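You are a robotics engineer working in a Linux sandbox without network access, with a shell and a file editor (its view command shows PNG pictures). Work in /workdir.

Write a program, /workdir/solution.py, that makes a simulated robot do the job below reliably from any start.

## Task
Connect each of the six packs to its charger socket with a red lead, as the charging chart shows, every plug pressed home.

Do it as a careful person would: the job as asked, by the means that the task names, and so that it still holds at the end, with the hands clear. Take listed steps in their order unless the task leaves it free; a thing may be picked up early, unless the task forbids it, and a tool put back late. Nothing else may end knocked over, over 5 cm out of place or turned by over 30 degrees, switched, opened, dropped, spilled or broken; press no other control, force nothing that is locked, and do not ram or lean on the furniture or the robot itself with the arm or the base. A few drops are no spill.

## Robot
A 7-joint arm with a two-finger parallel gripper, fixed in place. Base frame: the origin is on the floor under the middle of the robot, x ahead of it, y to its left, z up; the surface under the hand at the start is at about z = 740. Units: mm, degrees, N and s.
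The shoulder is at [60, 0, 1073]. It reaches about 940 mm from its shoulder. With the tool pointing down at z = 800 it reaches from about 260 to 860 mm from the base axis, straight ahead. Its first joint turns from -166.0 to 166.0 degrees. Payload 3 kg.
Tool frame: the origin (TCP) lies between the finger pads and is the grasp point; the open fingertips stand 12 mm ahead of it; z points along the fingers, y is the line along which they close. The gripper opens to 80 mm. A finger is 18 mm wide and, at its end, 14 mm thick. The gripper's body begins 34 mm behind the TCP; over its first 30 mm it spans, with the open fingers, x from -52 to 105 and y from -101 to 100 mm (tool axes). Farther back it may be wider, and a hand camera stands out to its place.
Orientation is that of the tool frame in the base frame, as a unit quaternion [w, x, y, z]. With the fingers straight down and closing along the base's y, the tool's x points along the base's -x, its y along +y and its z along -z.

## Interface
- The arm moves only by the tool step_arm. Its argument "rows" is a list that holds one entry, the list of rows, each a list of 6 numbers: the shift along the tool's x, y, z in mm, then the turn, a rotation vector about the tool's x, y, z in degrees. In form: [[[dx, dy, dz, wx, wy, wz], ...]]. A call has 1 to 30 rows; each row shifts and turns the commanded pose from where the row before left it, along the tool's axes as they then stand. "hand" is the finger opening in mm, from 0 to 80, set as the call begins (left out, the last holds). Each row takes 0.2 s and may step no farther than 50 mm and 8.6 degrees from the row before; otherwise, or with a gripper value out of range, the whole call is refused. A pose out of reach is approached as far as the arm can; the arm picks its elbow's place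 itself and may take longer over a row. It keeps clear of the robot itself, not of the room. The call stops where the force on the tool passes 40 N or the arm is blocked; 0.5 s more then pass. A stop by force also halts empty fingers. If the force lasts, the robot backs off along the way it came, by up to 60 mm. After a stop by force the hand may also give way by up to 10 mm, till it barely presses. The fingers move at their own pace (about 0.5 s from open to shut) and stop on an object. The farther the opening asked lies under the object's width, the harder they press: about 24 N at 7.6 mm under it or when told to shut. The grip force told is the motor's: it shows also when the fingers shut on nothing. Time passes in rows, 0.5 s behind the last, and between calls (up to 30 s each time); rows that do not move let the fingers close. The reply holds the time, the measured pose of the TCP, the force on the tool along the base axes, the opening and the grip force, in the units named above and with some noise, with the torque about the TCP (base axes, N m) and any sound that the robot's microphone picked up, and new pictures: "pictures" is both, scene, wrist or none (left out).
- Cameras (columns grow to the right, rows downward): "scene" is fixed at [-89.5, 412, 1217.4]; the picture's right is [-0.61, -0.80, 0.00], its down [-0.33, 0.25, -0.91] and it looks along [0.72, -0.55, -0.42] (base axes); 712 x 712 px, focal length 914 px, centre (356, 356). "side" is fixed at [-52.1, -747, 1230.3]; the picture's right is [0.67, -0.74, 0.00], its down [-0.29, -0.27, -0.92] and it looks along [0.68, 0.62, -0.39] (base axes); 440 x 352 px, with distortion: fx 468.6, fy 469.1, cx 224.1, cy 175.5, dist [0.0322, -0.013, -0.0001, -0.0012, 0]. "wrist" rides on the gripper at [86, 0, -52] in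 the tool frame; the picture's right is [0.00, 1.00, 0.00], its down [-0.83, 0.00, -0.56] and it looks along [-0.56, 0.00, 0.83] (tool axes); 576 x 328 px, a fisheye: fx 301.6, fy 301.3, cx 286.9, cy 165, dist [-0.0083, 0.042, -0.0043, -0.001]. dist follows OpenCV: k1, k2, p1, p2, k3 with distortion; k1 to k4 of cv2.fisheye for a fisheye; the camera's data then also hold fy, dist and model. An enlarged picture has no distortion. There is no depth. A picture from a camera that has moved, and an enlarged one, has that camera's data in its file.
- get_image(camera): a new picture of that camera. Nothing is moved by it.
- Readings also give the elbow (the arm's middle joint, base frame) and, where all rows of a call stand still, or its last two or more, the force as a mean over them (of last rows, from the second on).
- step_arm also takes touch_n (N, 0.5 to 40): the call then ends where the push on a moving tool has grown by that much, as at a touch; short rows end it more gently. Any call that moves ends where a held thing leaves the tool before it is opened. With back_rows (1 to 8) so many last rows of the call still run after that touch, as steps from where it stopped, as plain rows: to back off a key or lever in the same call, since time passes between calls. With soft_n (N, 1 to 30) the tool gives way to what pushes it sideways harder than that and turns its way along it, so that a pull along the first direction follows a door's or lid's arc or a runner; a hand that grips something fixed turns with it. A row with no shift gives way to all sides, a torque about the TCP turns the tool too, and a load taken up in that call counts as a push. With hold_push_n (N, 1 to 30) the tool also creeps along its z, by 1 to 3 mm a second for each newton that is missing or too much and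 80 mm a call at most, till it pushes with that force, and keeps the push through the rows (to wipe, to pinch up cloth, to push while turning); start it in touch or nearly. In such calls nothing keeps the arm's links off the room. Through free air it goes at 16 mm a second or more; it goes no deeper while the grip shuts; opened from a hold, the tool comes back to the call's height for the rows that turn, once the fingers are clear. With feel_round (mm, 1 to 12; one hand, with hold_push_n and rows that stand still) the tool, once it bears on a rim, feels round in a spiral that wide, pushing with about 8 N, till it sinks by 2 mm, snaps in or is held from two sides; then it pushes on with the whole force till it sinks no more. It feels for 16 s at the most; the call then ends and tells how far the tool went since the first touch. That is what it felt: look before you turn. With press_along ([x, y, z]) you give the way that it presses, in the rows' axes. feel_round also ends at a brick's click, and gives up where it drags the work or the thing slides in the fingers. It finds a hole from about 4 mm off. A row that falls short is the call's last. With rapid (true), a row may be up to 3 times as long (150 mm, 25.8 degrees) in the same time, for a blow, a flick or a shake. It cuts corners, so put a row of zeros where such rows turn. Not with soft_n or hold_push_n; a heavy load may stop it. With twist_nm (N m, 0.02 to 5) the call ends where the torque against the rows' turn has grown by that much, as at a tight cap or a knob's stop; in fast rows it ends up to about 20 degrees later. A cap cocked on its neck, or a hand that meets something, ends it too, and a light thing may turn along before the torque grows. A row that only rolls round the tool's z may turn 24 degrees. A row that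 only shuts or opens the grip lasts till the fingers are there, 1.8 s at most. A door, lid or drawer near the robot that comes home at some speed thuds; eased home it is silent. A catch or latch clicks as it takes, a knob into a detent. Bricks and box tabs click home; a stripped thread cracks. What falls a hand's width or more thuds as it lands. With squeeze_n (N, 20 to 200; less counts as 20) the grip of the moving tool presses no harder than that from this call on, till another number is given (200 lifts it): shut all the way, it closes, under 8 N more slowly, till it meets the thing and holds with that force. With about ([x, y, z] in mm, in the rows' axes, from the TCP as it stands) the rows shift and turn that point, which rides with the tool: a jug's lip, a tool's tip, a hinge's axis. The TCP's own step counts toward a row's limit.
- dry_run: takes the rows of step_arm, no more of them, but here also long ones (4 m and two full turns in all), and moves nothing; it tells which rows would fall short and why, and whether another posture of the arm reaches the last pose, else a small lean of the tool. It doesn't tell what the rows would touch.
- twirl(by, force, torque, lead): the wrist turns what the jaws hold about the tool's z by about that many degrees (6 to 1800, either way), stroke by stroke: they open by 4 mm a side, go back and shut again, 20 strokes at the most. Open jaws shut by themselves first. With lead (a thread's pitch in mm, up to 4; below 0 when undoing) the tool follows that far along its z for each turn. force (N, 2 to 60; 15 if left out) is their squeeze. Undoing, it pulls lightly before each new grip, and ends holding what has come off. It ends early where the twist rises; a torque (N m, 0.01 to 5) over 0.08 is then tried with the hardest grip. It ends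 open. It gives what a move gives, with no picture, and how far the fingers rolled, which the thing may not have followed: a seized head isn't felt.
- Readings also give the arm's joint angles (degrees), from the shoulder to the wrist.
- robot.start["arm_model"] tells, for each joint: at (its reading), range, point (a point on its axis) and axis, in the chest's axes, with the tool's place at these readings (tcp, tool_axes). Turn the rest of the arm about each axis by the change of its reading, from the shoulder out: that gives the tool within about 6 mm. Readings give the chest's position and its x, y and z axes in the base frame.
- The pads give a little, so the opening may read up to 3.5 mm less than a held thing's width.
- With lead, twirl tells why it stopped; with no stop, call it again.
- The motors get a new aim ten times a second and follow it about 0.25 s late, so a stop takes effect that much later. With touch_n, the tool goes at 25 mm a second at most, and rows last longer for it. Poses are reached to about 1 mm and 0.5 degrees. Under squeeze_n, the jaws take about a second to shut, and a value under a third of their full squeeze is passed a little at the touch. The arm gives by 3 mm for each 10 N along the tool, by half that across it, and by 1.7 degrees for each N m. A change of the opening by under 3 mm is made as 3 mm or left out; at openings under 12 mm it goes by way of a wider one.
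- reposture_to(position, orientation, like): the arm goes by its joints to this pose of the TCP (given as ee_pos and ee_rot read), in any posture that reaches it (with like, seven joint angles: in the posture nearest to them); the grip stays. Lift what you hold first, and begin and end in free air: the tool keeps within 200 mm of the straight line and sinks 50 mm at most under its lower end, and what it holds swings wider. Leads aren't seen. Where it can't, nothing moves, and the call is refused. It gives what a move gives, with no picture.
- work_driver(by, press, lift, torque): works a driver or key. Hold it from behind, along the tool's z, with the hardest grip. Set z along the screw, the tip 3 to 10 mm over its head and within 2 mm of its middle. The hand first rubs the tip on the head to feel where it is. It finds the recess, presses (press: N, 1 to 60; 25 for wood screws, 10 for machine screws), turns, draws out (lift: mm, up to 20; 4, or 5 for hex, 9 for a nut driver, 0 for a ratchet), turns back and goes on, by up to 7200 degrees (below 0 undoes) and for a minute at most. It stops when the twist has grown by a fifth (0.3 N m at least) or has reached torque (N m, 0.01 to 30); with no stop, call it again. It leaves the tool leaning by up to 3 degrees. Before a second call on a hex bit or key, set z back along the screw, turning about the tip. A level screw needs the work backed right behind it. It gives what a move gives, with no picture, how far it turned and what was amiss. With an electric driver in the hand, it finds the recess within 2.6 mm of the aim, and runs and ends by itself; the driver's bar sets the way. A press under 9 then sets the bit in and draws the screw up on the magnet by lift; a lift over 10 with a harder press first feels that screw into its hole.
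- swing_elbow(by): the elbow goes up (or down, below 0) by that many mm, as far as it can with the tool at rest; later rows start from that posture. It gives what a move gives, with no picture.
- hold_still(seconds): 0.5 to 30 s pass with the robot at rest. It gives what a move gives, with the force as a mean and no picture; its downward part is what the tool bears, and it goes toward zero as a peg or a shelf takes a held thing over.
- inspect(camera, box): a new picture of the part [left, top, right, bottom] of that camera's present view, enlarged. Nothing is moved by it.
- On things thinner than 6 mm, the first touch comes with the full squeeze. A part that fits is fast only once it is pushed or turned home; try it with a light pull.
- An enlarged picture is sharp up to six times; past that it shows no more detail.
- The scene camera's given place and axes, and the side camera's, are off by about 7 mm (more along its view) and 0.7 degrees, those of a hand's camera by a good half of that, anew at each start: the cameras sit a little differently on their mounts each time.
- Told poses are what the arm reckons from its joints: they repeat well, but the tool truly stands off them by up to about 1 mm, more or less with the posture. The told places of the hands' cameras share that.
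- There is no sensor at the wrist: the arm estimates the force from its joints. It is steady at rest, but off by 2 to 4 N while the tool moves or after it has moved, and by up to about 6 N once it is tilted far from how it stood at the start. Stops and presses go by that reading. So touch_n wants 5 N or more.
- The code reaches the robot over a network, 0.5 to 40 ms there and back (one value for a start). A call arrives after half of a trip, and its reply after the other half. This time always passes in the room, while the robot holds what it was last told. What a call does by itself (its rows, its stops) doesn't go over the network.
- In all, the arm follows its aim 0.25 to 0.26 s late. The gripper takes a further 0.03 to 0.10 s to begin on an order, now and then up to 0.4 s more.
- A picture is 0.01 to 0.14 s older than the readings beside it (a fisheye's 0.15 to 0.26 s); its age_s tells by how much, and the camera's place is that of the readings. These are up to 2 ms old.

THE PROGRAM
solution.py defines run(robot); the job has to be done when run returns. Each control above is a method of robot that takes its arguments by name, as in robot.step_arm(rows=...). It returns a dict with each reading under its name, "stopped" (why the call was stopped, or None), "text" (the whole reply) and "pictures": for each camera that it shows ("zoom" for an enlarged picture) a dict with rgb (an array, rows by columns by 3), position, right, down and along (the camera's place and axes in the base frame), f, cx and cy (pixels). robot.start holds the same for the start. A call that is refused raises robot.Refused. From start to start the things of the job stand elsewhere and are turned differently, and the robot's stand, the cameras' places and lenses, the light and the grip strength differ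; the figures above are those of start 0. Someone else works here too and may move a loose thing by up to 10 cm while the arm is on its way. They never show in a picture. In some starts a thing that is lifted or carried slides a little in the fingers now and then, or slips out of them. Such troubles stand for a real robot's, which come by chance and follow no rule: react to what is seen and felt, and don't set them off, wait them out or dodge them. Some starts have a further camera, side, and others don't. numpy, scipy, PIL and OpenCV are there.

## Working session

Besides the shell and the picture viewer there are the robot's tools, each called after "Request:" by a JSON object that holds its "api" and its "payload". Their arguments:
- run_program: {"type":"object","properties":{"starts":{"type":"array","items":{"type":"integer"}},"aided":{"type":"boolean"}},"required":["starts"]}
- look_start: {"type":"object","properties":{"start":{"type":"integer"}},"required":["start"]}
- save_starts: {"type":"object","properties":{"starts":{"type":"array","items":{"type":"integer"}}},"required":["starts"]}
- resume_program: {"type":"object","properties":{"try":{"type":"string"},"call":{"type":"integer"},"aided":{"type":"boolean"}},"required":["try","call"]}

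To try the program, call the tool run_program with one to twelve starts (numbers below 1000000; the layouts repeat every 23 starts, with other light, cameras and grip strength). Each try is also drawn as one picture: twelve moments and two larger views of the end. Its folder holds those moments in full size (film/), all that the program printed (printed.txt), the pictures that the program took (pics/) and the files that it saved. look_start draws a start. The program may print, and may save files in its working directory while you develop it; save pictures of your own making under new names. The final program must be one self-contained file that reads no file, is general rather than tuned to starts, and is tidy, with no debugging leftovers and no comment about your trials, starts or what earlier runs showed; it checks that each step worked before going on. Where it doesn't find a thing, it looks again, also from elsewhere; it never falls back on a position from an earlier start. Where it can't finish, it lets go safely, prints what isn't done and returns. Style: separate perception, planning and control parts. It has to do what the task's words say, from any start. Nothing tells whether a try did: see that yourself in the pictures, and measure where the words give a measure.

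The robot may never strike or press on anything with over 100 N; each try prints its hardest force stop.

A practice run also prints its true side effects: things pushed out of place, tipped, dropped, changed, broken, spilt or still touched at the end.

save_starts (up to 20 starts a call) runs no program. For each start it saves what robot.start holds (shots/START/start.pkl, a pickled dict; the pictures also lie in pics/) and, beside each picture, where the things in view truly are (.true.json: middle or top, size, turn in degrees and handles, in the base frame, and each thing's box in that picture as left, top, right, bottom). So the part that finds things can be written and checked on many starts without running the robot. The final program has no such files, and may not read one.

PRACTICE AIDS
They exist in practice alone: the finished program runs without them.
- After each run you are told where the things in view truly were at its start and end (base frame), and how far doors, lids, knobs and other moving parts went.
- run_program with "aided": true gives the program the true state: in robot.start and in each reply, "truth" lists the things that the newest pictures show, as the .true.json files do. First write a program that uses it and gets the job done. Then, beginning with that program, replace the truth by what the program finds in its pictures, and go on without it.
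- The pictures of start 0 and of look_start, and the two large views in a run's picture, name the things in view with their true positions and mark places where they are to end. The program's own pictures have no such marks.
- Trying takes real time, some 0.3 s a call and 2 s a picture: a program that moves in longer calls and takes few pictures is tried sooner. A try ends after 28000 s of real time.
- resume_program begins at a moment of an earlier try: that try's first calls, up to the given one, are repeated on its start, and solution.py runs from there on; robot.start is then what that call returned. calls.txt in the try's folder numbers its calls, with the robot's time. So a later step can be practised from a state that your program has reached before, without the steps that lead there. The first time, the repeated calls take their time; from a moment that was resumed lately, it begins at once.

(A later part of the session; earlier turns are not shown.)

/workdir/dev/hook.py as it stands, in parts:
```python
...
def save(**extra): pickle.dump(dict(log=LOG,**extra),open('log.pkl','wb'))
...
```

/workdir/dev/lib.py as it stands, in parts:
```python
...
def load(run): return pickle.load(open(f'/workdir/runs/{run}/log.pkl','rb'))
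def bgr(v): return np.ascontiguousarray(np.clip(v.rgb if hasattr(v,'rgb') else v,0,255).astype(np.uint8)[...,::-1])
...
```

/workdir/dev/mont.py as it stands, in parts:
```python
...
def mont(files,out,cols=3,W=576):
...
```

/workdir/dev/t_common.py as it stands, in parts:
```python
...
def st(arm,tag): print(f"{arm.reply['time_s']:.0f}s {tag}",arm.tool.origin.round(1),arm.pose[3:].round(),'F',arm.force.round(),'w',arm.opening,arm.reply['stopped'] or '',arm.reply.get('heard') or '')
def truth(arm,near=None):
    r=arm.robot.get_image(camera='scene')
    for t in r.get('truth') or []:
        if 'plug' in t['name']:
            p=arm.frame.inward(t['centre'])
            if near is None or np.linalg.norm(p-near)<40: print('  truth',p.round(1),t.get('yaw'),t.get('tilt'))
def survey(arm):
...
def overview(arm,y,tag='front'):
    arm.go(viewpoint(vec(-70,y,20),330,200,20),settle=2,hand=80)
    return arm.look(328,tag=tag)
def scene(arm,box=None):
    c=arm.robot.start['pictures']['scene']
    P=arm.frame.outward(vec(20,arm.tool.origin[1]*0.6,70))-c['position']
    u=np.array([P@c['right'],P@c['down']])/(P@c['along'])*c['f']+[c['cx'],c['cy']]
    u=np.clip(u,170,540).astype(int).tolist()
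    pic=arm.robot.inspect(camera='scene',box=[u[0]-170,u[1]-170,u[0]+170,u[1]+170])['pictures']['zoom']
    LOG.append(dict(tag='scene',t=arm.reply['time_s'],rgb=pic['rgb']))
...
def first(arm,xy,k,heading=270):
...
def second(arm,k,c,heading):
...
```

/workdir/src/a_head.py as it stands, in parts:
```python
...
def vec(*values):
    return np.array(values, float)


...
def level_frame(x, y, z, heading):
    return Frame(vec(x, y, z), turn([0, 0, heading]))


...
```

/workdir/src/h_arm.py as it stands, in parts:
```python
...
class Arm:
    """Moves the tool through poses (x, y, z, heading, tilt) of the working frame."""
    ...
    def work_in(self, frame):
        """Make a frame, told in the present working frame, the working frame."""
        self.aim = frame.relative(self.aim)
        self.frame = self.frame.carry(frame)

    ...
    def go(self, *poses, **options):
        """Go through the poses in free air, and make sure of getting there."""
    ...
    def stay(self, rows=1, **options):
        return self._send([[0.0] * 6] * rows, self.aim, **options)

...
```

```bash
cd /workdir; cat src/d_plugs.py src/h_arm.py
```

```text
# ---------------------------------------------------------------------------
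# Perception: the plugs
# ---------------------------------------------------------------------------

def part_corners(back, front, width, thickness, chamfer, radius):
    y, z = width / 2 - radius, thickness / 2 - radius
    section = [(-y, z), (y - chamfer, z), (y, z - chamfer)]
    return np.array([(x, across, side * up) for x in (back + radius, front - radius)
                     for across, up in section for side in (-1, 1)])


PLUG_CORNERS = np.array([part_corners(*part) for part in PLUG_PARTS])
# In the hand's shadow an upright plug looks a little smaller, and so farther off, than it is.
SHADOW_SHIFT = vec(2.0, 0.0, -1.0)


def plug_frame(middle, heading, pitch=0.0, roll=0.0):
    """The frame of a plug whose nose dips by the pitch."""
    axes = turn([0, 0, heading]) @ turn([0, pitch, 0]) @ turn([roll, 0, 0])
    return Frame(middle + axes[:, 0] * PLUG_LENGTH / 2, axes)


def along_plug(plug, behind_tip):
    return plug.origin - np.multiply.outer(behind_tip, plug.axes[:, 0])


def middle_of(plug):
    return along_plug(plug, PLUG_LENGTH / 2)


@dataclass
class Outline:
    """The edge of a yellow patch.  Where it is hidden, something may lie in front of the plug."""
    view: View
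    pixels: np.ndarray
    hidden: np.ndarray
    patch: np.ndarray
    spacing: float

    def near(self, plug, within):
        """The part of the outline that lies near a plug's silhouette."""
        keep = self.misses(plug) < within
        return Outline(self.view, self.pixels[keep], self.hidden[keep], self.patch, self.spacing)

    def misses(self, plug):
        """How far each pixel of the edge lies outside the plug's silhouette, in mm."""
        camera = self.view.camera()
        local = camera.inward(plug.outward(PLUG_CORNERS))
        corners = local[..., :2] / local[..., 2:]
        edge = (self.pixels - self.view.centre) / self.view.focal
        distances = []
        for part, flat, depth in zip(PLUG_PARTS, corners, local[..., 2].mean(1)):
            hull = flat[cv2.convexHull((flat * 1000).astype(np.float32), returnPoints=False)[:, 0]]
            normals = unit(np.roll(hull, -1, 0) - hull) @ [[0, -1], [1, 0]]
            distances.append((edge @ normals.T - (hull * normals).sum(1)).max(1) * depth - part[5])
        distance = np.min(distances, 0)
        return np.where(self.hidden, np.maximum(distance, 0), distance)

    def boot_seen(self, plug):
        """How well the colours behind a plug fit its black boot and red cable, from 0 to 1."""
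        across = np.linspace(-3, 3, 7)[:, None, None] * plug.axes[:, 1]
        colours = self.view.colours(along_plug(plug, np.arange(34.0, 48.0)) + across)
        yellow = np.median(sample(self.view.rgb, self.patch)[:, 0])
        black = ramp(colours[:, :4].max(-1), 0.45 * yellow, 0.3 * yellow)
        return float(np.sort(black, 0)[-3:].mean() + np.sort(redness(colours[:, 7:]), 0)[-2:].mean()) / 2


def yellow_outlines(view, depth):
    """The outlines of all yellow patches of about a plug's size, at about this distance."""
    per_mm = view.focal / depth
    rgb = cv2.GaussianBlur(view.rgb, (0, 0), 0.7)
    yellow, red = yellowness(rgb) > 0.3, redness(rgb) > 0.5
    warmth = rgb[..., 0] - rgb[..., 2]

    def disc(radius):
        return cv2.getStructuringElement(cv2.MORPH_ELLIPSE, (2 * int(radius * per_mm + 0.5) + 1,) * 2)

    core = cv2.morphologyEx(yellow.astype(np.uint8), cv2.MORPH_OPEN, disc(0.9))
    bridged = core | (cv2.morphologyEx(core, cv2.MORPH_CLOSE, disc(5)) & cv2.dilate(red.astype(np.uint8), disc(1.5)))
    outlines = []
    for patch in blobs(bridged, 110 * per_mm ** 2):
        columns, rows = patch.astype(int).T
        near = np.zeros(yellow.shape, np.uint8)
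        near[rows, columns] = 1
        mask = (cv2.dilate(near, disc(1.0)) > 0) & yellow & (warmth > 0.45 * np.median(warmth[rows, columns]))
        contours = cv2.findContours(mask.astype(np.uint8), cv2.RETR_EXTERNAL, cv2.CHAIN_APPROX_NONE)[0]
        contours = [contour[:, 0] for contour in contours if len(contour) > 12 * per_mm]
        if not contours:
            continue
        every = int(0.7 * per_mm) + 1
        pixels = np.concatenate(contours).astype(float)[::every]
        smooth = cv2.GaussianBlur(mask.astype(np.float32), (0, 0), 1.5)
        outward = -unit(np.stack([sample(smooth, pixels + step) - sample(smooth, pixels - step)
                                  for step in np.eye(2)], 1))
        beyond = sample(rgb, pixels + outward * (1.5 + 0.8 * per_mm))
        hidden = (redness(beyond) > 0.3) | (beyond.max(1) < 0.3 * np.median(rgb[rows, columns, 0]))
        outlines.append(Outline(view, pixels + 0.5 * outward, hidden, patch, every / per_mm))
    return outlines


def fit_plug(outlines, guess, free, extra=None):
    """Move a plug along and about its own axes (0 to 5) till it fills the outlines.

    Returns the plug and its mean miss.  extra gives further misses for a plug."""
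    pivot = vec(-PLUG_LENGTH / 2, 0, 0)

    def moved(x):
        change = np.zeros(6)
        change[free] = x
        axes = turn(change[3:] * 4)
        return guess.carry(Frame(change[:3] + pivot - axes @ pivot, axes))

    def misses(x):
        plug = moved(x)
        return np.concatenate([outline.misses(plug) for outline in outlines] + ([extra(plug)] if extra else []))

    x = np.zeros(len(free))
    for scale in (2.0, 0.3):
        for _ in range(8):
            now = misses(x)
            slopes = np.stack([(misses(x + 0.02 * step) - now) / 0.02 for step in np.eye(len(x))], 1)
            weighted = slopes.T / (1 + (now / scale) ** 2)
            change = np.linalg.solve(weighted @ slopes + 0.05 * np.eye(len(x)), -weighted @ now)
            x += change / max(1, abs(change).max() / 4)
            if abs(change).max() < 0.03 * scale:
                break
    seen = np.concatenate([~outline.hidden for outline in outlines])
    final = np.minimum(abs(misses(x)[:len(seen)]), 2)
    return moved(x), float(final.sum() / max(seen.sum(), 1)) + (seen.mean() < 0.25)


def fit_lying(outline):
    """The plug, lying flat on the table, that fits an outline best, and its miss."""
    points = outline.view.at_height(outline.patch, PLUG_THICKNESS / 2)
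    axis = np.linalg.eigh(np.cov(points.T))[1][:, -1]
    fits = [fit_plug([outline], plug_frame(points.mean(0), heading_of(side * axis)), [0, 1, 5]) for side in (-1, 1)]
    return min(fits, key=lambda fit: fit[1] - 0.5 * outline.boot_seen(fit[0]))


def lowest_point(plug):
    return plug.outward(PLUG_CORNERS)[..., 2].min() - 1.0


def fit_anyhow(outlines, middle=None):
    """The plug, in any attitude, that fits outlines from one or more views, and its miss.

    Without a rough middle the plug is taken to touch the table."""
    def rate(plug, miss):
        return miss - 0.5 * np.mean([outline.boot_seen(plug) for outline in outlines])

    def on_table(plug):
        return [lowest_point(plug)]

    guesses = []
    for heading, pitch, roll in itertools.product(range(0, 360, 30), (0, 35, 65), (0, 60, 120)):
        place = middle
        if middle is None:
            height = -lowest_point(plug_frame(np.zeros(3), heading, pitch, roll))
            place = outlines[0].view.at_height(outlines[0].patch.mean(0), height)
        plug = plug_frame(place, heading, pitch, roll)
        guesses.append((rate(plug, np.mean([abs(outline.misses(plug)).mean() for outline in outlines]) / 3), plug))
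    guesses.sort(key=lambda guess: guess[0])
    fits = [fit_plug(outlines, plug, list(range(6)), on_table if middle is None else None) for _, plug in guesses[:8]]
    best = min(fits, key=lambda fit: rate(*fit))
    flipped = best[0].carry(Frame(np.zeros(3), turn([180, 0, 0])))
    other = fit_plug(outlines, flipped, list(range(6)), on_table if middle is None else None)
    return min(best, other, key=lambda fit: rate(*fit))


def meeting_point(outlines):
    """Where the lines of sight to the patches come closest together."""
    rays = [unit(outline.view.rays(outline.patch.mean(0))) for outline in outlines]
    across = [np.eye(3) - np.outer(ray, ray) for ray in rays]
    return np.linalg.solve(sum(across), sum(a @ o.view.camera().origin for a, o in zip(across, outlines)))


def outline_at(view, place, within):
    """The outline that lies nearest to a point as the view shows it, or None."""
    depth = view.camera().inward(place)[2]
    pixel = view.project(place)
    outlines = [(np.linalg.norm(outline.patch.mean(0) - pixel) * depth / view.focal, outline)
                for outline in yellow_outlines(view, depth)]
    off, nearest = min(outlines, key=lambda pair: pair[0], default=(np.inf, None))
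    return nearest if off < within else None


def held_frame(grip, dip, roll):
    """A plug in the tool's frame, gripped at a point, its nose dipping from x towards z."""
    axes = turn([0, -dip, 0]) @ turn([180 + roll, 0, 0])
    return Frame(grip + GRIP_BEHIND_TIP * axes[:, 0], axes)


def dip_of(held):
    return float(np.degrees(np.arctan2(held.axes[2, 0], held.axes[0, 0])))


def fit_held(view):
    """The plug that is held across its width, in the tool's frame; None if it is not seen well."""
    view = View(view.rgb, level_frame(0, 0, 0, 0), view.told, view.focal, view.centre, view.mount)
    outline = outline_at(view, vec(0, 0, 13), 25)
    if outline is None:
        return None
    best, most = None, 0.0
    for dip, roll in itertools.product((15, 40, 65, 90), (0, 180)):
        plug = held_frame(vec(-3, 0, 7), dip, roll)
        for within in (7.0, 1.2):
            part = outline.near(plug, within)
            if len(part.pixels) < 20:
                break
            plug = fit_plug([part], plug, [0, 1, 2, 4])[0]
        fitting = (abs(outline.misses(plug)[~outline.hidden]) < 0.3).sum() * outline.spacing
        if fitting > most:
            best, most = plug, fitting
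    if most < 35 or abs(best.origin[1]) > 2.5:
        return None
    part = outline.near(best, 0.8)
    first, last = view.project(along_plug(best, vec(19, 31)))[:, 1]
    part.hidden |= (part.pixels[:, 1] > first) & (part.pixels[:, 1] < last)
    plug = fit_plug([part], best, [0, 1, 2, 4])[0]
    return Frame(plug.origin + SHADOW_SHIFT * ramp(dip_of(plug), 30, 80), plug.axes), most

# ---------------------------------------------------------------------------
# Control: the arm
# ---------------------------------------------------------------------------

class Arm:
    """Moves the tool through poses (x, y, z, heading, tilt) of the working frame."""

    def __init__(self, robot):
        self.robot = robot
        self.frame = level_frame(0, 0, 0, 0)
        self.mount = np.zeros(6)
        self.gains = None
        self.sounds = []
        self.reply = robot.start
        self.aim = self.tool

    @property
    def tool(self):
        w, x, y, z = self.reply["ee_rot"]
        return self.frame.relative(Frame(vec(*self.reply["ee_pos"]), Rotation.from_quat([x, y, z, w]).as_matrix()))

    @property
    def pose(self):
        """The commanded pose; its heading counts the turns of the wrist."""
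        joints = self.reply["joint angles"]
        wound = 180 + joints[0] + joints[2] - joints[6] - heading_of(self.frame.axes[:, 0])
        heading = nearest_turn(heading_of(self.aim.axes[:, 1]) + 90, wound)
        fingers = self.aim.axes[:, 2]
        return vec(*self.aim.origin, heading, np.degrees(np.arctan2(fingers @ towards(heading), -fingers[2])))

    @property
    def force(self):
        return vec(*self.reply["force"]) @ self.frame.axes

    @property
    def opening(self):
        return self.reply["grip_width"]

    def work_in(self, frame):
        """Make a frame, told in the present working frame, the working frame."""
        self.aim = frame.relative(self.aim)
        self.frame = self.frame.carry(frame)

    def _send(self, rows, end, **options):
        self.reply = self.robot.step_arm(rows=[rows], **options)
        self.sounds += str(self.reply.get("heard") or "").replace(",", " ").split()
        stopped = self.reply["stopped"]
        self.aim = self.tool if stopped or "hold_push_n" in options or "soft_n" in options else end
        return stopped

    def move(self, *poses, step=40.0, swing=8.0, settle=0, **options):
        """Go through the poses in straight lines.  Returns why it stopped short, or None."""
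        frames, here = [self.aim], self.pose
        for pose in poses:
            change = pose - here
            count = int(max(np.linalg.norm(change[:3]) / step, np.linalg.norm(change[3:]) / swing)) + 1
            for part in np.arange(1, count + 1) / count:
                between = here + part * change
                frames.append(Frame(between[:3], tool_axes(*between[3:])))
            here = pose
        frames += frames[-1:] * settle
        rows = []
        for before, after in zip(frames, frames[1:]):
            change = before.relative(after)
            rows.append([*change.origin.tolist(), *Rotation.from_matrix(change.axes).as_rotvec(degrees=True).tolist()])
        for first in range(0, len(rows), 30):
            part = rows[first:first + 30]
            stopped = self._send(part, frames[first + len(part)], **options)
            if stopped:
                return stopped
        return None

    def go(self, *poses, **options):
        """Go through the poses in free air, and make sure of getting there."""
        stopped = self.move(*poses, **options)
        if stopped:
            raise Trouble(f"the arm was stopped on its way ({stopped})")
        if np.linalg.norm(self.tool.origin - self.aim.origin) > 6:
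            self.aim = self.tool
            raise Trouble("the arm fell short")

    def stay(self, rows=1, **options):
        return self._send([[0.0] * 6] * rows, self.aim, **options)

    def look(self, size, at=(288, 164)):
        """An enlarged picture of a square of the hand camera's view."""
        half = size // 2
        box = [max(at[0] - half, 0), max(at[1] - half, 0), min(at[0] + half, 576), min(at[1] + half, 328)]
        picture = self.robot.inspect(camera="wrist", box=box)["pictures"]["zoom"]
        if self.gains is None:
            self.gains = white_balance(picture["rgb"])
        axes = Rotation.from_matrix(np.array([picture[key] for key in ("right", "down", "along")]).T).as_matrix()
        told = self.tool.relative(self.frame.relative(Frame(vec(*picture["position"]), axes)))
        return View(picture["rgb"].astype(np.float32) * self.gains, self.tool, told,
                    picture["f"], vec(picture["cx"], picture["cy"]), self.mount)


def viewpoint(target, distance, heading, tilt):
    """The pose from which the hand camera looks at a point."""
    return vec(*(target - tool_axes(heading, tilt) @ (CAMERA_AT + distance * CAMERA_ALONG)), heading, tilt)
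```

```bash
cd /workdir; cat dev/t_common.py dev/t_two.py dev/hook.py dev/build.sh dev/lib.py dev/show.py
```

```text
def descr(p): 
    a=p.axes; return f"{along_plug(p,19)} h{heading_of(a[:,0]):.0f} pitch{np.degrees(np.arcsin(-a[2,0])):.0f} roll{np.degrees(np.arctan2(a[2,1],a[2,2])):.0f}"
def st(arm,tag): print(f"{arm.reply['time_s']:.0f}s {tag}",arm.tool.origin.round(1),arm.pose[3:].round(),'F',arm.force.round(),'w',arm.opening,arm.reply['stopped'] or '',arm.reply.get('heard') or '')
def truth(arm,near=None):
    r=arm.robot.get_image(camera='scene')
    for t in r.get('truth') or []:
        if 'plug' in t['name']:
            p=arm.frame.inward(t['centre'])
            if near is None or np.linalg.norm(p-near)<40: print('  truth',p.round(1),t.get('yaw'),t.get('tilt'))
def survey(arm):
    s=arm.robot.start['pictures']['scene']
    spot=s['position']+s['along']*(TABLE_GUESS-s['position'][2])/s['along'][2]
    b=heading_of(spot)
    arm.move(viewpoint(towards(b)*560+UP*TABLE_GUESS,410,180+b,34),settle=2)
    arm.work_in(find_station(arm.look(440,tag='wide'),TABLE_GUESS))
    views=[]
    for t,d,h,ti in [((48,0),320,180,34),((48,0),280,95,34),((48,0),240,95,0),((48,0),280,270,40),((48,60),190,270,0),((48,-70),190,270,0)]:
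        arm.move(viewpoint(vec(*t,40),d,h,ti),settle=3); views.append(arm.look(280,tag='cal'))
    r=calibrate(views,level_frame(0,0,0,0))
    arm.mount=r[0];arm.work_in(r[1])
    pickle.dump((arm.mount,arm.frame.origin,arm.frame.axes,arm.gains),open('calib.pkl','wb'))
    print('CAL',repr(arm.mount.round(3).tolist()),arm.frame.origin.round(2).tolist(),round(heading_of(arm.frame.axes[:,0]),3),arm.gains.tolist())
def grasp_pose(plug):
    side=plug.axes[:,1]
    h=heading_of(side)-90
    if towards(h)@plug.axes[:,0]<0: h+=180
    h=nearest_turn(h,225)
    pitch=np.degrees(np.arctan2(-plug.axes[2,0],towards(h)@plug.axes[:,0]))
    tilt=np.clip(18-pitch,0,18)
    R=tool_axes(h,tilt)
    p=along_plug(plug,27)-R@vec(-1,0,4.5)
    low=12*np.cos(np.radians(tilt))+9*abs(np.sin(np.radians(tilt)))+0.3
    if p[2]<low: p=p+UP*(low-p[2])+towards(h)*(low-p[2])*0.2
    return vec(*p,h,tilt)
def raised(pose,dz): return pose+vec(0,0,dz,0,0)
def held(arm):
    arm.stay(2)
    r=fit_held(arm.look(138,at=(287,259),tag='held'))
    print('  held',None if r is None else (r[0].origin.round(1),round(dip_of(r[0]),1),int(r[0].axes[1,1].round()),round(r[1],2)))
    return None if r is None else r[0]
PAD=np.array([(x,0,z) for x in np.linspace(-8.5,8.5,18) for z in np.linspace(-8.5,8.5,18)])
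def swivel_path(h,y,final=92):
    out=[]
    n=max(2,int((final-dip_of(h))/4)+1);step=(final-dip_of(h))/n
    for i in range(n+1):
        d=dip_of(h)
        k=h.outward([0,0,3.3*np.sign(h.axes[:,2]@vec(1,0,-1))])
        out.append(vec(PACK_FRONT-k[0]+1.5,y,np.interp(d,[15,55,90],[12,24,26])+k[2],360,0))
        q=h.inward(PAD);m=(abs(q[:,2])<5)&(q[:,0]>-PLUG_LENGTH)&(q[:,0]<-16)
        C=PAD[m].mean(0) if m.any() else vec(0,0,5)
        R=turn([0,-step,0]);h=Frame(C+R@(h.origin-C),R@h.axes)
    return out
def swivel(arm,y):
    for n in range(4):
        h=held(arm)
        if dip_of(h)>85: return h
        path=swivel_path(h,y)
        arm.go(path[0]+vec(-12,0,15,0,0),path[0]+vec(-4,0,0,0,0))
        arm.move(*path,step=3);st(arm,'swivel')
        arm.go(path[-1]+vec(-10,0,3,0,0),vec(-60,y,75,360,0))
def insert(h,socket,heading):
    tilt=dip_of(h)-90
    R=tool_axes(heading,tilt)
    return vec(*(socket-R@h.origin),heading,tilt)
def press(arm,p):
    arm.go(raised(p,4),settle=1,step=15)
    arm.move(raised(p,-8),step=3,touch_n=7);print('  touch depth',round(p[2]-arm.tool.origin[2],1),arm.force)
    arm.sounds.clear()
    arm.stay(5,hold_push_n=27,feel_round=3);print('  pressed',(arm.tool.origin-p[:3]).round(1),arm.sounds,arm.force,arm.reply['gripper_force'],'' if 'snap' in arm.sounds else arm.reply['stopped'])
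    if 'snap' not in arm.sounds:
        arm.move(raised(arm.pose,-13),step=2,touch_n=35);print('  pushed',(arm.tool.origin-p[:3]).round(1),arm.sounds,arm.force,arm.reply['stopped'])
def steer(arm,p):
    arm.stay(3,hand=30)
    to=330 if p[3]>180 else 30+45
    side=-1 if p[3]>180 else 1
    arm.go(vec(p[0],p[1],82,p[3],0),vec(-30,p[1]+side*10,90,(p[3]+to)/2,0),vec(-70,p[1]+side*30,90,to,0),step=8,swing=5);scene(arm)
    arm.go(raised(arm.pose,120),step=12,hand=60);print('  steered',arm.sounds)
def drag(arm,xy,to):
    arm.go(viewpoint(vec(*xy,5),260,180,30),settle=3,hand=60)
    v=arm.look(160,tag='plug');o=outline_at(v,vec(*xy,5),25);plug,e=fit_lying(o);print(descr(plug))
    m=along_plug(plug,22)
    g=vec(m[0],m[1],22,180,0)
    arm.go(raised(g,80),raised(g,8),hand=0)
    arm.move(raised(g,-4),step=2,touch_n=6);st(arm,'on')
    z=arm.tool.origin[2]-1.0
    arm.move(vec(m[0],m[1],z,180,0),vec(*to,z,180,0),step=8);st(arm,'dragged');scene(arm)
    arm.go(raised(arm.pose,100));truth(arm,vec(*to,5))
def overview(arm,y,tag='front'):
    arm.go(viewpoint(vec(-70,y,20),330,200,20),settle=2,hand=80)
    return arm.look(328,tag=tag)
def scene(arm,box=None):
    c=arm.robot.start['pictures']['scene']
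    P=arm.frame.outward(vec(20,arm.tool.origin[1]*0.6,70))-c['position']
    u=np.array([P@c['right'],P@c['down']])/(P@c['along'])*c['f']+[c['cx'],c['cy']]
    u=np.clip(u,170,540).astype(int).tolist()
    pic=arm.robot.inspect(camera='scene',box=[u[0]-170,u[1]-170,u[0]+170,u[1]+170])['pictures']['zoom']
    LOG.append(dict(tag='scene',t=arm.reply['time_s'],rgb=pic['rgb']))
def check(arm,h):
    c=arm.tool.outward(along_plug(h,19));print('  est',c.round(1),end='');truth(arm,c)
def first(arm,xy,k,heading=270):
    y=nominal_sockets()[k][1]
    arm.go(viewpoint(vec(*xy,5),260,180,30),settle=3,hand=60)
    v=arm.look(160,tag='plug');o=outline_at(v,vec(*xy,5),25);plug,e=fit_lying(o)
    g=grasp_pose(plug)
    arm.go(raised(g,60),raised(g,12),hand=34)
    arm.move(g,step=4,touch_n=6)
    arm.stay(4,hand=0);st(arm,'grip')
    arm.go(raised(g,25),vec(-150,g[1],45,g[3],15),vec(-150,y,230,360,0),vec(-110,y,130,360,0),vec(-60,y,75,360,0),step=25)
    h=swivel(arm,y);check(arm,h)
    p=insert(h,nominal_sockets()[k],heading)
    if heading==270: arm.go(vec(-60,y,100,heading,0),raised(p,40),step=15,swing=6)
    else: arm.go(vec(-130,y,240,360,0),vec(-130,y,240,90,0),vec(-130,y,130,90,0),raised(p,40),step=20,swing=8)
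    scene(arm)
    press(arm,p)
    steer(arm,p)
def carry_height(xy,anchor):
    d=np.linalg.norm(xy-anchor[:2])
    return min(53+np.sqrt(max(138**2-(d-15)**2,40**2)),165)
def second(arm,k,c,heading):
    S=nominal_sockets();a=S[k]
    v=overview(arm,a[1]+30)
    best=None
    for o in yellow_outlines(v,320):
        m=v.at_height(o.patch.mean(0),12)
        if m[0]<-20 and np.linalg.norm(m[:2]-a[:2])<200:
            p,e=fit_anyhow([o]);print('  cand',descr(p),round(e,2))
            if best is None or -p.axes[2,0]>-best.axes[2,0]: best=p
    m=middle_of(best);hn=nearest_turn(heading_of(m-a),200)
    O=[]
    for dh in (45,-35):
        arm.go(viewpoint(m,260,np.clip(hn+dh,85,350),0),settle=3)
        O.append(outline_at(arm.look(100,tag='free'),m,20))
    plug,e=fit_anyhow(O,meeting_point(O));print('  free',descr(plug),round(e,2),end='');truth(arm,middle_of(plug))
    g=grasp_pose(plug)
    arm.go(vec(g[0],g[1],160,*g[3:]),raised(g,25),hand=36,step=25)
    arm.move(g,step=4,touch_n=6);scene(arm)
    arm.stay(4,hand=0);st(arm,'grip')
    yp=max(a[1]-50,-135)
    az=nearest_turn(heading_of(g[:3]-a),180)
    path=[raised(g,35)]
    for t in np.linspace(0,1,6)[1:]:
        az2=az+(nearest_turn(heading_of(vec(-60,yp,0)-a),200)-az)*t
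        path.append(vec(*(a+towards(az2)*(125-30*t))[:2],85,g[3]+(360-g[3])*t,0))
    arm.go(*path,vec(-60,yp,75,360,0),step=15,swing=6);scene(arm)
    h=swivel(arm,yp);check(arm,h);scene(arm)
    p=insert(h,S[c],heading)
    if heading==270: way=[vec(-50,yp,0,330,0),vec(0,a[1]-60,0,290,0)]
    else: way=[vec(-70,a[1],0,230,0),vec(-50,a[1]+50,0,150,0),vec(0,a[1]+60,0,100,0)]
    way+=[way[-1]+(p-way[-1])*t for t in (.33,.66,1)]
    for w in way: w[2]=carry_height(w[:2],a)
    arm.go(*way[:-3],step=15,swing=6);scene(arm)
    arm.go(*way[-3:],step=10,swing=6);st(arm,'over');scene(arm)
    press(arm,p);scene(arm)
    arm.stay(3,hand=34)
    arm.go(raised(p,25),raised(p,150),step=15);print(arm.sounds);scene(arm)
def run(robot):
    arm=Arm(robot)
    try:
        survey(arm)
        drag(arm,(37,195),(-110,200))
        first(arm,(-110,200),3,90)
        second(arm,3,7,90)
        first(arm,(-54,-193),5)
        second(arm,5,9,90)
        first(arm,(-72,286),4)
        second(arm,4,11,270)
        overview(arm,0)
    finally: save()

# ---- dev hooks
import pickle, time
LOG=[]
VERBOSE=True
_look=Arm.look
def look(self,size,at=(288,164),tag=''):
    v=_look(self,size,at)
    LOG.append(dict(tag=tag,t=self.reply['time_s'],rgb=np.clip(v.rgb,0,255).astype(np.uint8),tool=(v.tool.origin,v.tool.axes),told=(v.told.origin,v.told.axes),f=v.focal,c=v.centre,mount=v.mount.copy(),frame=(self.frame.origin,self.frame.axes),gains=self.gains,opening=self.opening))
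    return v
Arm.look=look
def save(**extra): pickle.dump(dict(log=LOG,**extra),open('log.pkl','wb'))
np.set_printoptions(precision=2,suppress=True,linewidth=170)
#!/bin/bash
# build.sh test.py  -> dev build; build.sh -> final
cd /workdir
if [ -z "$1" ]; then cat src/*.py > solution.py; else cat src/*.py dev/hook.py "$@" > solution.py; fi
python3 -m py_compile solution.py
import glob,pickle,sys,json
exec(''.join(open(f).read() for f in sorted(glob.glob('/workdir/src/*.py'))))
np.set_printoptions(precision=2,suppress=True,linewidth=170)
sys.path.insert(0,'/workdir/dev')
from mont import mont
def mkview(l): return View(l['rgb'].astype(np.float32),Frame(*l['tool']),Frame(*l['told']),l['f'],l['c'],l['mount'])
def load(run): return pickle.load(open(f'/workdir/runs/{run}/log.pkl','rb'))
def bgr(v): return np.ascontiguousarray(np.clip(v.rgb if hasattr(v,'rgb') else v,0,255).astype(np.uint8)[...,::-1])
def oldviews(run,tag=None,mount=np.zeros(6)):
    out=[]
    for l in load(run):
        if l['cam']!='wrist' or l['box'] is None or (tag is not None and l['tag']!=tag): continue
        p=l['pic'];T=Frame(l['p'],l['R']);A=Rotation.from_matrix(np.array([p[k] for k in('right','down','along')]).T).as_matrix()
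        out.append(View(p['rgb'].astype(np.float32),T,T.relative(Frame(p['position'],A)),p['f'],vec(p['cx'],p['cy']),mount))
    return out
SURVEY={k:(f'013_start{k}' if k==1 else f'014_start{k}' if k<12 else f'015_start{k}') for k in range(23)}
def ortho(v,x0,x1,y0,y1,z=4,res=1.0):
    xs=np.arange(x1,x0,-res);ys=np.arange(y1,y0,-res)
    P=np.stack(np.broadcast_arrays(xs[:,None],ys[None,:],z*1.0),-1)
    return v.colours(P)
def draw(im,v,plug,c=(0,255,0)):
    for part in PLUG_CORNERS:
        h=cv2.convexHull((v.project(plug.outward(part))*16).astype(np.int32)); cv2.polylines(im,[h],True,c,1,cv2.LINE_AA,4)
def descr(p): 
    a=p.axes; return f"{along_plug(p,19)} h{heading_of(a[:,0]):.1f} pitch{np.degrees(np.arcsin(-a[2,0])):.1f} roll{np.degrees(np.arctan2(a[2,1],a[2,2])):.1f}"
"""show.py run tag[,tag] cols W [idx...] : montage of logged looks"""
exec(open('/workdir/dev/lib.py').read())
import os
if os.path.exists('/workdir/v/a.png'): os.remove('/workdir/v/a.png')
run=glob.glob(f'/workdir/runs/{sys.argv[1]}*')[0].split('/')[-1]
L=[l for l in load(run)['log'] if l['tag'] in sys.argv[2].split(',') or sys.argv[2]=='all']
if len(sys.argv)>5: L=[L[int(k)] for k in sys.argv[5:]]
ims=[]
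for l in L:
    im=bgr(l['rgb']);cv2.putText(im,f"{l['tag']} {l['t']:.0f}",(3,22),0,.8,(255,0,0),2);ims.append(im)
mont(ims,'/workdir/v/a.png',int(sys.argv[3]),int(sys.argv[4]))
```

View /workdir/start0/pics/000_scene.png

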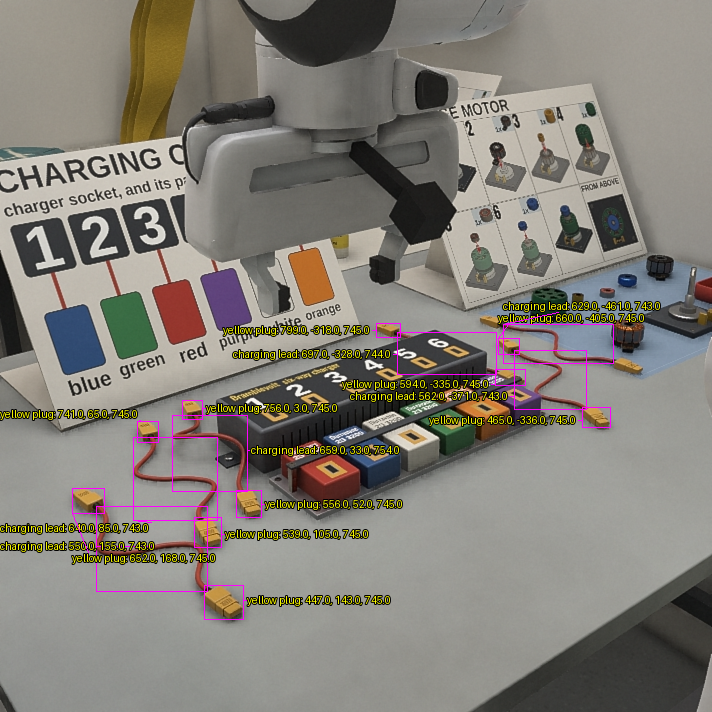

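```bash
cd /workdir; cat > dev/t_two.py <<'EOF'
def run(robot):
    arm=Arm(robot)
    try:
        survey(arm)
        first(arm,(-54,-193),5)
        second(arm,5,9,90)
        first(arm,(-72,286),4)
        second(arm,4,11,270)
        overview(arm,0)
    finally: save()
EOF
dev/build.sh dev/t_common.py dev/t_two.py; cat dev/mont.py
```

```text
import sys,cv2,numpy as np
def mont(files,out,cols=3,W=576):
    ims=[]
    for f in files:
        im=cv2.imread(f) if isinstance(f,str) else f
        s=W/im.shape[1]
        im=cv2.resize(im,None,fx=s,fy=s,interpolation=cv2.INTER_AREA if s<1 else cv2.INTER_CUBIC)
        if isinstance(f,str): cv2.putText(im,f.split('/')[-1][:-4],(3,14),0,.5,(0,0,255),1)
        ims.append(im)
    rows=[]
    for i in range(0,len(ims),cols):
        r=ims[i:i+cols];H=max(x.shape[0] for x in r)
        c=np.zeros((H,W*cols,3),np.uint8)
        for j,x in enumerate(r): c[:x.shape[0],j*W:j*W+x.shape[1]]=x[:,:W]
        rows.append(c)
    cv2.imwrite(out,np.vstack(rows))
if __name__=='__main__':
    mont(sys.argv[4:],sys.argv[1],int(sys.argv[2]),int(sys.argv[3]))
```

Request:
{"api": "run_program", "payload": {"starts": [0], "aided": true}}

```text
start 0: the program crashed; ended at 96 s after 54 calls; force stops 0; side effects: ch lead4 a is still touched; ch lead4 is still touched; picture: runs/020_start0/film.png
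truly, at the start (base frame, mm): charging lead middle [659.0, 33.0, 754.0]; yellow plug middle [756.0, 3.0, 745.0], turned -104.0 degrees; yellow plug middle [556.0, 52.0, 745.0], turned -104.0 degrees; charging lead middle [640.0, 85.0, 743.0]; yellow plug middle [741.0, 65.0, 745.0], turned -101.0 degrees; yellow plug middle [539.0, 105.0, 745.0], turned -101.0 degrees; charging lead middle [550.0, 155.0, 743.0]; yellow plug middle [652.0, 168.0, 745.0], turned -83.0 degrees; yellow plug middle [447.0, 143.0, 745.0], turned -83.0 degrees; charging lead middle [697.0, -328.0, 744.0]; yellow plug middle [799.0, -318.0, 745.0], turned -85.0 degrees; yellow plug middle [594.0, -335.0, 745.0], turned -85.0 degrees; charging lead middle [562.0, -371.0, 743.0]; yellow plug middle [660.0, -405.0, 745.0], turned -109.0 degrees; yellow plug middle [465.0, -336.0, 745.0], turned -109.0 degrees; charging lead middle [629.0, -461.0, 743.0]
truly, at the end (base frame, mm): charging lead middle [659.0, 33.0, 754.0]; yellow plug middle [756.0, 3.0, 745.0], turned -104.0 degrees; yellow plug middle [556.0, 52.0, 745.0], turned -104.0 degrees; charging lead middle [640.0, 85.0, 743.0]; yellow plug middle [741.0, 65.0, 745.0], turned -101.0 degrees; yellow plug middle [539.0, 105.0, 745.0], turned -101.0 degrees; charging lead middle [550.0, 155.0, 743.0]; yellow plug middle [652.0, 168.0, 745.0], turned -83.0 degrees; yellow plug middle [447.0, 143.0, 745.0], turned -83.0 degrees; charging lead middle [697.0, -328.0, 744.0]; yellow plug middle [799.0, -318.0, 745.0], turned -85.0 degrees; yellow plug middle [594.0, -335.0, 745.0], turned -85.0 degrees; charging lead middle [449.0, -267.0, 827.0]; yellow plug middle [484.0, -280.0, 807.0], turned -81.0 degrees; yellow plug middle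 [514.0, -268.0, 786.0], turned 0.0 degrees; charging lead middle [629.0, -461.0, 743.0]
CAL [-3.704, 1.803, 5.752, -0.154, -0.038, 0.257] [519.02, -142.56, 739.96] -0.056 [0.9801587462425232, 0.9973544478416443, 1.0236220359802246]
30s grip [ -46.4 -195.9   14.3] [161.  18.] F [ 1.  0. -0.] w 16.0  
  held (array([22.3,  0.5, 16. ]), 17.8, -1, np.float64(64.96))
46s swivel [ -14.9 -125.3   58.9] [360.   0.] F [-7. -1. -2.] w 16.0  
  held (array([-7.2,  0.4, 34.3]), 88.4, -1, np.float64(70.64))
  est [ -67.7 -125.2   59.6]  truth [ -67.9 -125.5   59. ] 90.0 0
  touch depth 1.3 [-0.7 -1.   0.5]
  pressed [ -0.1  -1.6 -10.3] ['snap'] [-0.3  0.9  3.5] 24.8 
  steered ['snap']
  cand [-137.64  -17.72   17.33] h133 pitch40 roll122 0.23
  free [-137.59  -18.05   17.6 ] h134 pitch38 roll119 0.14  truth [-138.   -17.6   17. ] 91.0 52
87s grip [-134.   -23.    25.9] [182.   0.] F [-0. -1. -1.] w 5.1  
  held None
Traceback (most recent call last):
  File "solution.py", line 800, in run
    second(arm,5,9,90)
    ~~~~~~^^^^^^^^^^^^
  File "solution.py", line 784, in second
    h=swivel(arm,yp);check(arm,h);scene(arm)
  File "solution.py", line 695, in swivel
    if dip_of(h)>85: return h
       ~~~~~~^^^
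  File "solution.py", line 498, in dip_of
    return float(np.degrees(np.arctan2(held.axes[2, 0], held.axes[0, 0])))
                                       ^^^^^^^^^
AttributeError: 'NoneType' object has no attribute 'axes'
```

```bash
cd /workdir; python3 dev/show.py 020 scene,front,free 3 400
```

```text
(no output)
```

View /workdir/v/a.png

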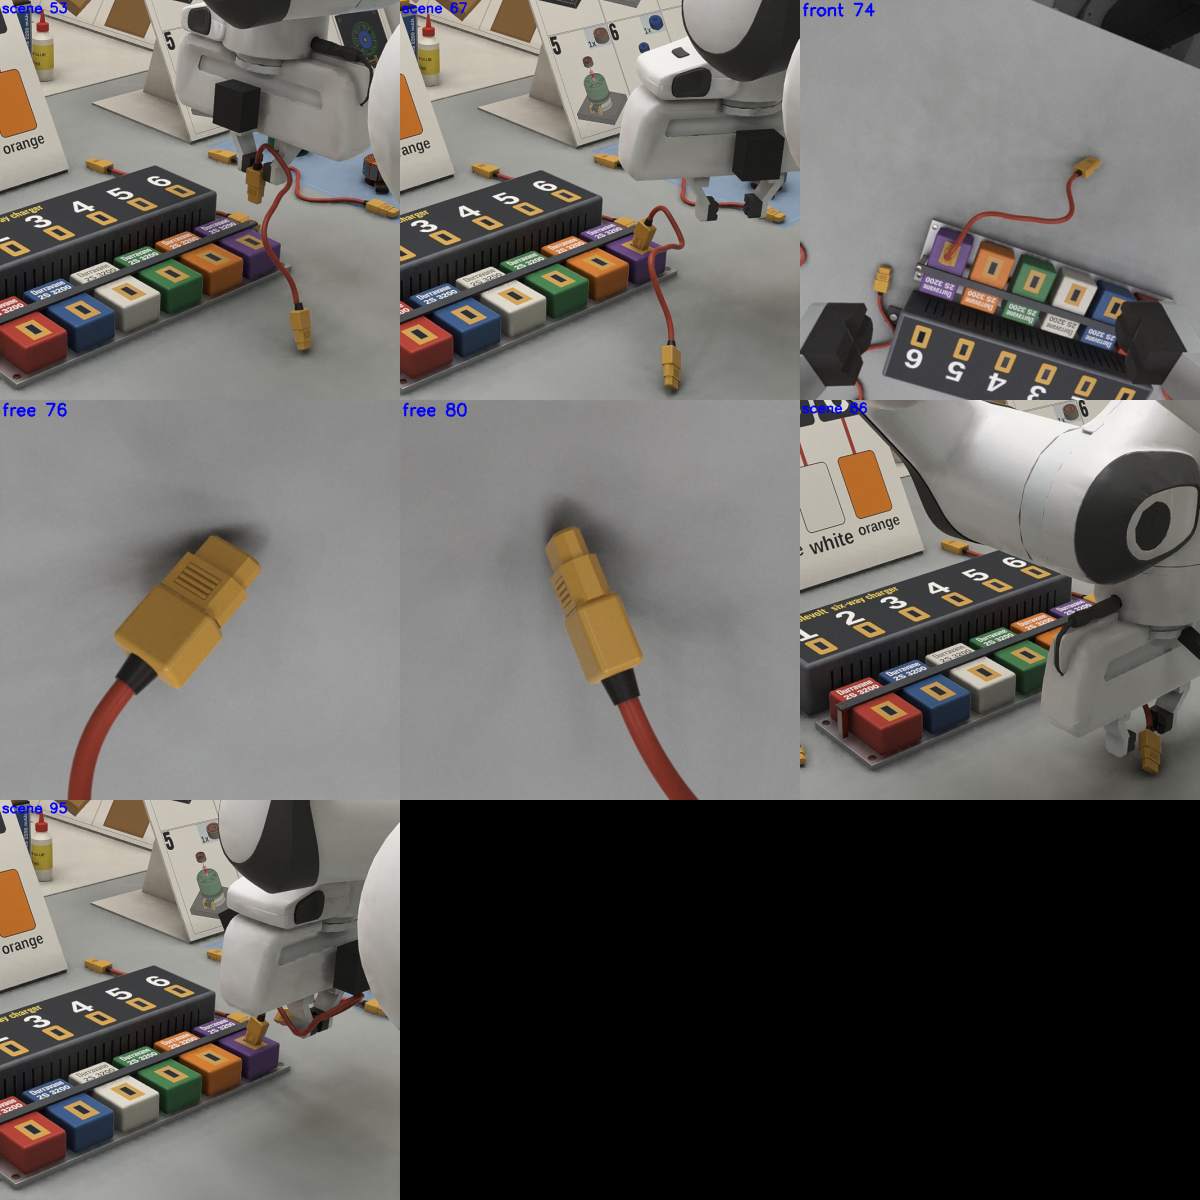

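```bash
cd /workdir; ls runs/020_start0 runs/018*; cat runs/018*/printed.txt | tail -30; cat runs/020_start0/calls.txt | sed -n 18,45p | cut -c1-200; python3 - <<'EOF'
exec(open('/workdir/dev/lib.py').read())
L=load('020_start0')['log']
S=[l for l in L if l['tag']=='scene'];F=[l for l in L if l['tag']=='front'][0]
print(S[0]['rgb'].shape,F['rgb'].shape)
def crop(im,x0,y0,x1,y1):
    h,w=im.shape[:2];return bgr(im[int(y0*h):int(y1*h),int(x0*w):int(x1*w)])
mont([crop(S[1]['rgb'],.5,.4,.85,.75),crop(F['rgb'],.25,.5,.5,.75),crop(S[3]['rgb'],.5,.4,.85,.75)],'/workdir/v/a.png',3,400)
EOF
```

```text
runs/018_start0:
calib.pkl
calls.txt
film
film.png
log.pkl
pics
printed.txt
solution.py

runs/020_start0:
calib.pkl
calls.txt
film
film.png
log.pkl
pics
printed.txt
solution.py
  held (array([-6.4,  0.2, 35. ]), 82.8, -1, np.float64(60.05))
154s swivel [-12.5 -25.5  60.4] [360.   0.] F [-4.  0. -0.] w 16.0  
154s swivel [-12.5 -25.5  60.4] [360.   0.] F [-4.  0. -0.] w 16.0  
  held (array([-10.5,  -0. ,  35.2]), 89.9, -1, np.float64(68.45))
  est [-70.2 -25.5  59.2]  truth [-68.1 -26.3  60. ] 90.0 1
  touch depth 1.8 [ 2.  -1.  -0.2]
  pressed [  0.3   2.5 -11.5] ['snap'] [0.  0.4 3.5] 24.0 
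  cand [ -53.97 -193.41    5.78] h160 pitch-1 roll-9 0.24
  cand [  65.5  -186.19   19.07] h-134 pitch52 roll73 0.23
  cand [-37.83 102.81  18.22] h109 pitch54 roll154 0.24
  free [-37.99 102.34  18.69] h110 pitch54 roll153 0.13  truth [-38.  101.7  18. ] 41.0 37
196s grip [-37.2  99.   44.3] [132.   0.] F [ 1. -0. -0.] w 0.0  
  held None
Traceback (most recent call last):
  File "solution.py", line 781, in run
    second(arm,3,7,90)
    ~~~~~~^^^^^^^^^^^^
  File "solution.py", line 763, in second
    h=swivel(arm,yp);check(arm,h);scene(arm)
  File "solution.py", line 692, in swivel
    if dip_of(h)>85: return h
       ~~~~~~^^^
  File "solution.py", line 496, in dip_of
    return float(np.degrees(np.arctan2(held.axes[2, 0], held.axes[0, 0])))
                                       ^^^^^^^^^
AttributeError: 'NoneType' object has no attribute 'axes'
18 28.0 s step_arm
19 29.5 s step_arm
20 36.0 s step_arm
21 38.8 s step_arm
22 39.7 s step_arm
23 39.7 s inspect
24 41.0 s step_arm
25 45.7 s step_arm
26 46.6 s step_arm
27 47.6 s step_arm
28 47.6 s inspect
29 47.9 s get_image
30 52.6 s step_arm
31 52.6 s inspect
32 54.0 s step_arm
33 55.6 s step_arm
34 61.5 s step_arm
35 62.8 s step_arm
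36 66.9 s step_arm
37 66.9 s inspect
38 69.7 s step_arm
39 74.0 s step_arm
40 74.0 s inspect
41 76.2 s step_arm
42 76.2 s inspect
43 79.6 s step_arm
44 79.6 s inspect
45 80.1 s get_image
(712, 712, 3) (576, 576, 3)
```

View /workdir/v/a.png

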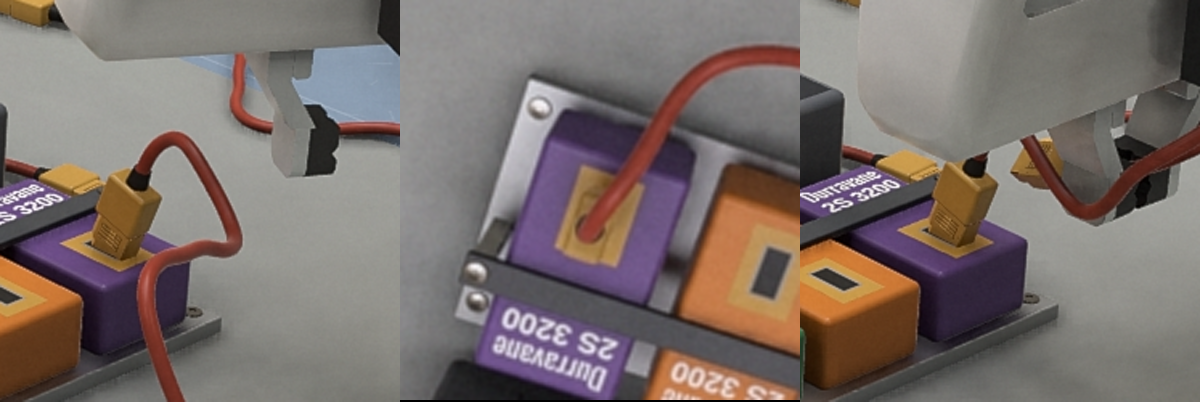

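```bash
cd /workdir; cat >> dev/t_common.py <<'EOF'
def resume(robot,mount,origin,heading,gains):
    arm=Arm(robot);arm.mount=vec(*mount);arm.work_in(level_frame(*origin,heading));arm.gains=np.array(gains,np.float32);return arm
CAL0=([-3.704, 1.803, 5.752, -0.154, -0.038, 0.257],[519.02, -142.56, 739.96],-0.056,[0.98016, 0.99735, 1.02362])
EOF
cat > dev/t_two.py <<'EOF'
def run(robot):
    arm=resume(robot,*CAL0)
    S=vec(0,-125,43)
    def rep(t): st(arm,t);truth(arm,S)
    try:
        rep('start');print(robot.start['text'])
        p=arm.pose
        arm.stay(3,hand=30);rep('open');scene(arm)
        arm.go(vec(p[0],p[1],82,p[3],0),step=8);rep('up');scene(arm)
        for t in (.33,.66,1):
            arm.go(vec(p[0]-30*t,p[1]-10*t,82+8*t,270+30*t,0),step=8);rep('side');scene(arm)
        arm.go(vec(-70,p[1]-30,90,330,0),step=8);rep('side');scene(arm)
    finally: save()
EOF
dev/build.sh dev/t_common.py dev/t_two.py
```

```text
(no output)
```

Request:
{"api": "resume_program", "payload": {"try": "020_start0", "call": 34, "aided": true}}

```text
start 0: the program crashed; ended at 63 s after 3 calls; force stops 0; side effects: none; picture: runs/021_start0/film.png
truly, at the start (base frame, mm): charging lead middle [659.0, 33.0, 754.0]; yellow plug middle [756.0, 3.0, 745.0], turned -104.0 degrees; yellow plug middle [556.0, 52.0, 745.0], turned -104.0 degrees; charging lead middle [640.0, 85.0, 743.0]; yellow plug middle [741.0, 65.0, 745.0], turned -101.0 degrees; yellow plug middle [539.0, 105.0, 745.0], turned -101.0 degrees; charging lead middle [550.0, 155.0, 743.0]; yellow plug middle [652.0, 168.0, 745.0], turned -83.0 degrees; yellow plug middle [447.0, 143.0, 745.0], turned -83.0 degrees; charging lead middle [697.0, -328.0, 744.0]; yellow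 plug middle [799.0, -318.0, 745.0], turned -85.0 degrees; yellow plug middle [594.0, -335.0, 745.0], turned -85.0 degrees; charging lead middle [562.0, -371.0, 743.0]; yellow plug middle [660.0, -405.0, 745.0], turned -109.0 degrees; yellow plug middle [465.0, -336.0, 745.0], turned -109.0 degrees; charging lead middle [629.0, -461.0, 743.0]
truly, at the end (base frame, mm): charging lead middle [659.0, 33.0, 754.0]; yellow plug middle [756.0, 3.0, 745.0], turned -104.0 degrees; yellow plug middle [556.0, 52.0, 745.0], turned -104.0 degrees; charging lead middle [640.0, 85.0, 743.0]; yellow plug middle [741.0, 65.0, 745.0], turned -101.0 degrees; yellow plug middle [539.0, 105.0, 745.0], turned -101.0 degrees; charging lead middle [550.0, 155.0, 743.0]; yellow plug middle [652.0, 168.0, 745.0], turned -83.0 degrees; yellow plug middle [447.0, 143.0, 745.0], turned -83.0 degrees; charging lead middle [697.0, -328.0, 744.0]; yellow plug middle [799.0, -318.0, 745.0], turned -85.0 degrees; yellow plug middle [594.0, -335.0, 745.0], turned -85.0 degrees; charging lead middle [468.0, -218.0, 815.0]; yellow plug middle [409.0, -175.0, 758.0], turned 81.0 degrees; yellow plug middle [519.0, -269.0, 784.0], turned 0.0 degrees; charging lead middle [629.0, -461.0, 743.0]
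62s start [   0.2 -135.    56.9] [270.  -4.] F [-0.  1.  3.] w 16.0 stopped in row 5: it sank and bears again, or is held from two sides; the commanded pose is now the measured one snap
  truth [   0.1 -126.4   44. ] 0.0 4
time_s: 61.5
ee_pos: [519.1, -277.6, 796.9]
ee_rot: [0.025, -0.705, 0.708, 0.028]
force: [-0.3, 0.9, 3.5]
mean force: [-1.49, 0.38, 10.89]
moment: [0.09, 0.04, -0.06]
grip_width: 16.0
gripper_force: 23.6
joint angles: [109.5, -33.9, -143.9, 125.9, -30.9, 32.3, -101.5]
elbow: [183.1, -202.1, 1298.1]
joints allow a turn about the tool's z of: [230.0, -130.0]
the tool went since the first touch: [-0.5, -1.5, -8.9]
chest position: [-0.3, 0.1, 1072.8]
chest axes: [[1.0, 0.0, 0.0001], [0.0, 1.0, -0.0001], [-0.0001, 0.0001, 1.0]]
heard: snap
stopped in row 5: it sank and bears again, or is held from two sides; the commanded pose is now the measured one
63s open [   0.2 -135.    56.8] [270.  -4.] F [0. 1. 1.] w 30.1  
  truth [   0.1 -126.4   44. ] 0.0 4
Traceback (most recent call last):
  File "solution.py", line 805, in run
    arm.stay(3,hand=30);rep('open');scene(arm)
                                    ~~~~~^^^^^
  File "solution.py", line 731, in scene
    c=arm.robot.start['pictures']['scene']
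      ~~~~~~~~~~~~~~~~~~~~~~~~~~~^^^^^^^^^
KeyError: 'scene'
```

```bash
cd /workdir; python3 - <<'EOF'
s=open('dev/t_common.py').read()
s=s.replace("""    c=arm.robot.start['pictures']['scene']
    P=arm""","""    if not hasattr(arm,'cam'): arm.cam=arm.robot.get_image(camera='scene')['pictures']['scene']
    c=arm.cam
    P=arm""")
open('dev/t_common.py','w').write(s)
EOF
sed -i "s/;print(robot.start\['text'\])//" dev/t_two.py; dev/build.sh dev/t_common.py dev/t_two.py
```

```text
(no output)
```

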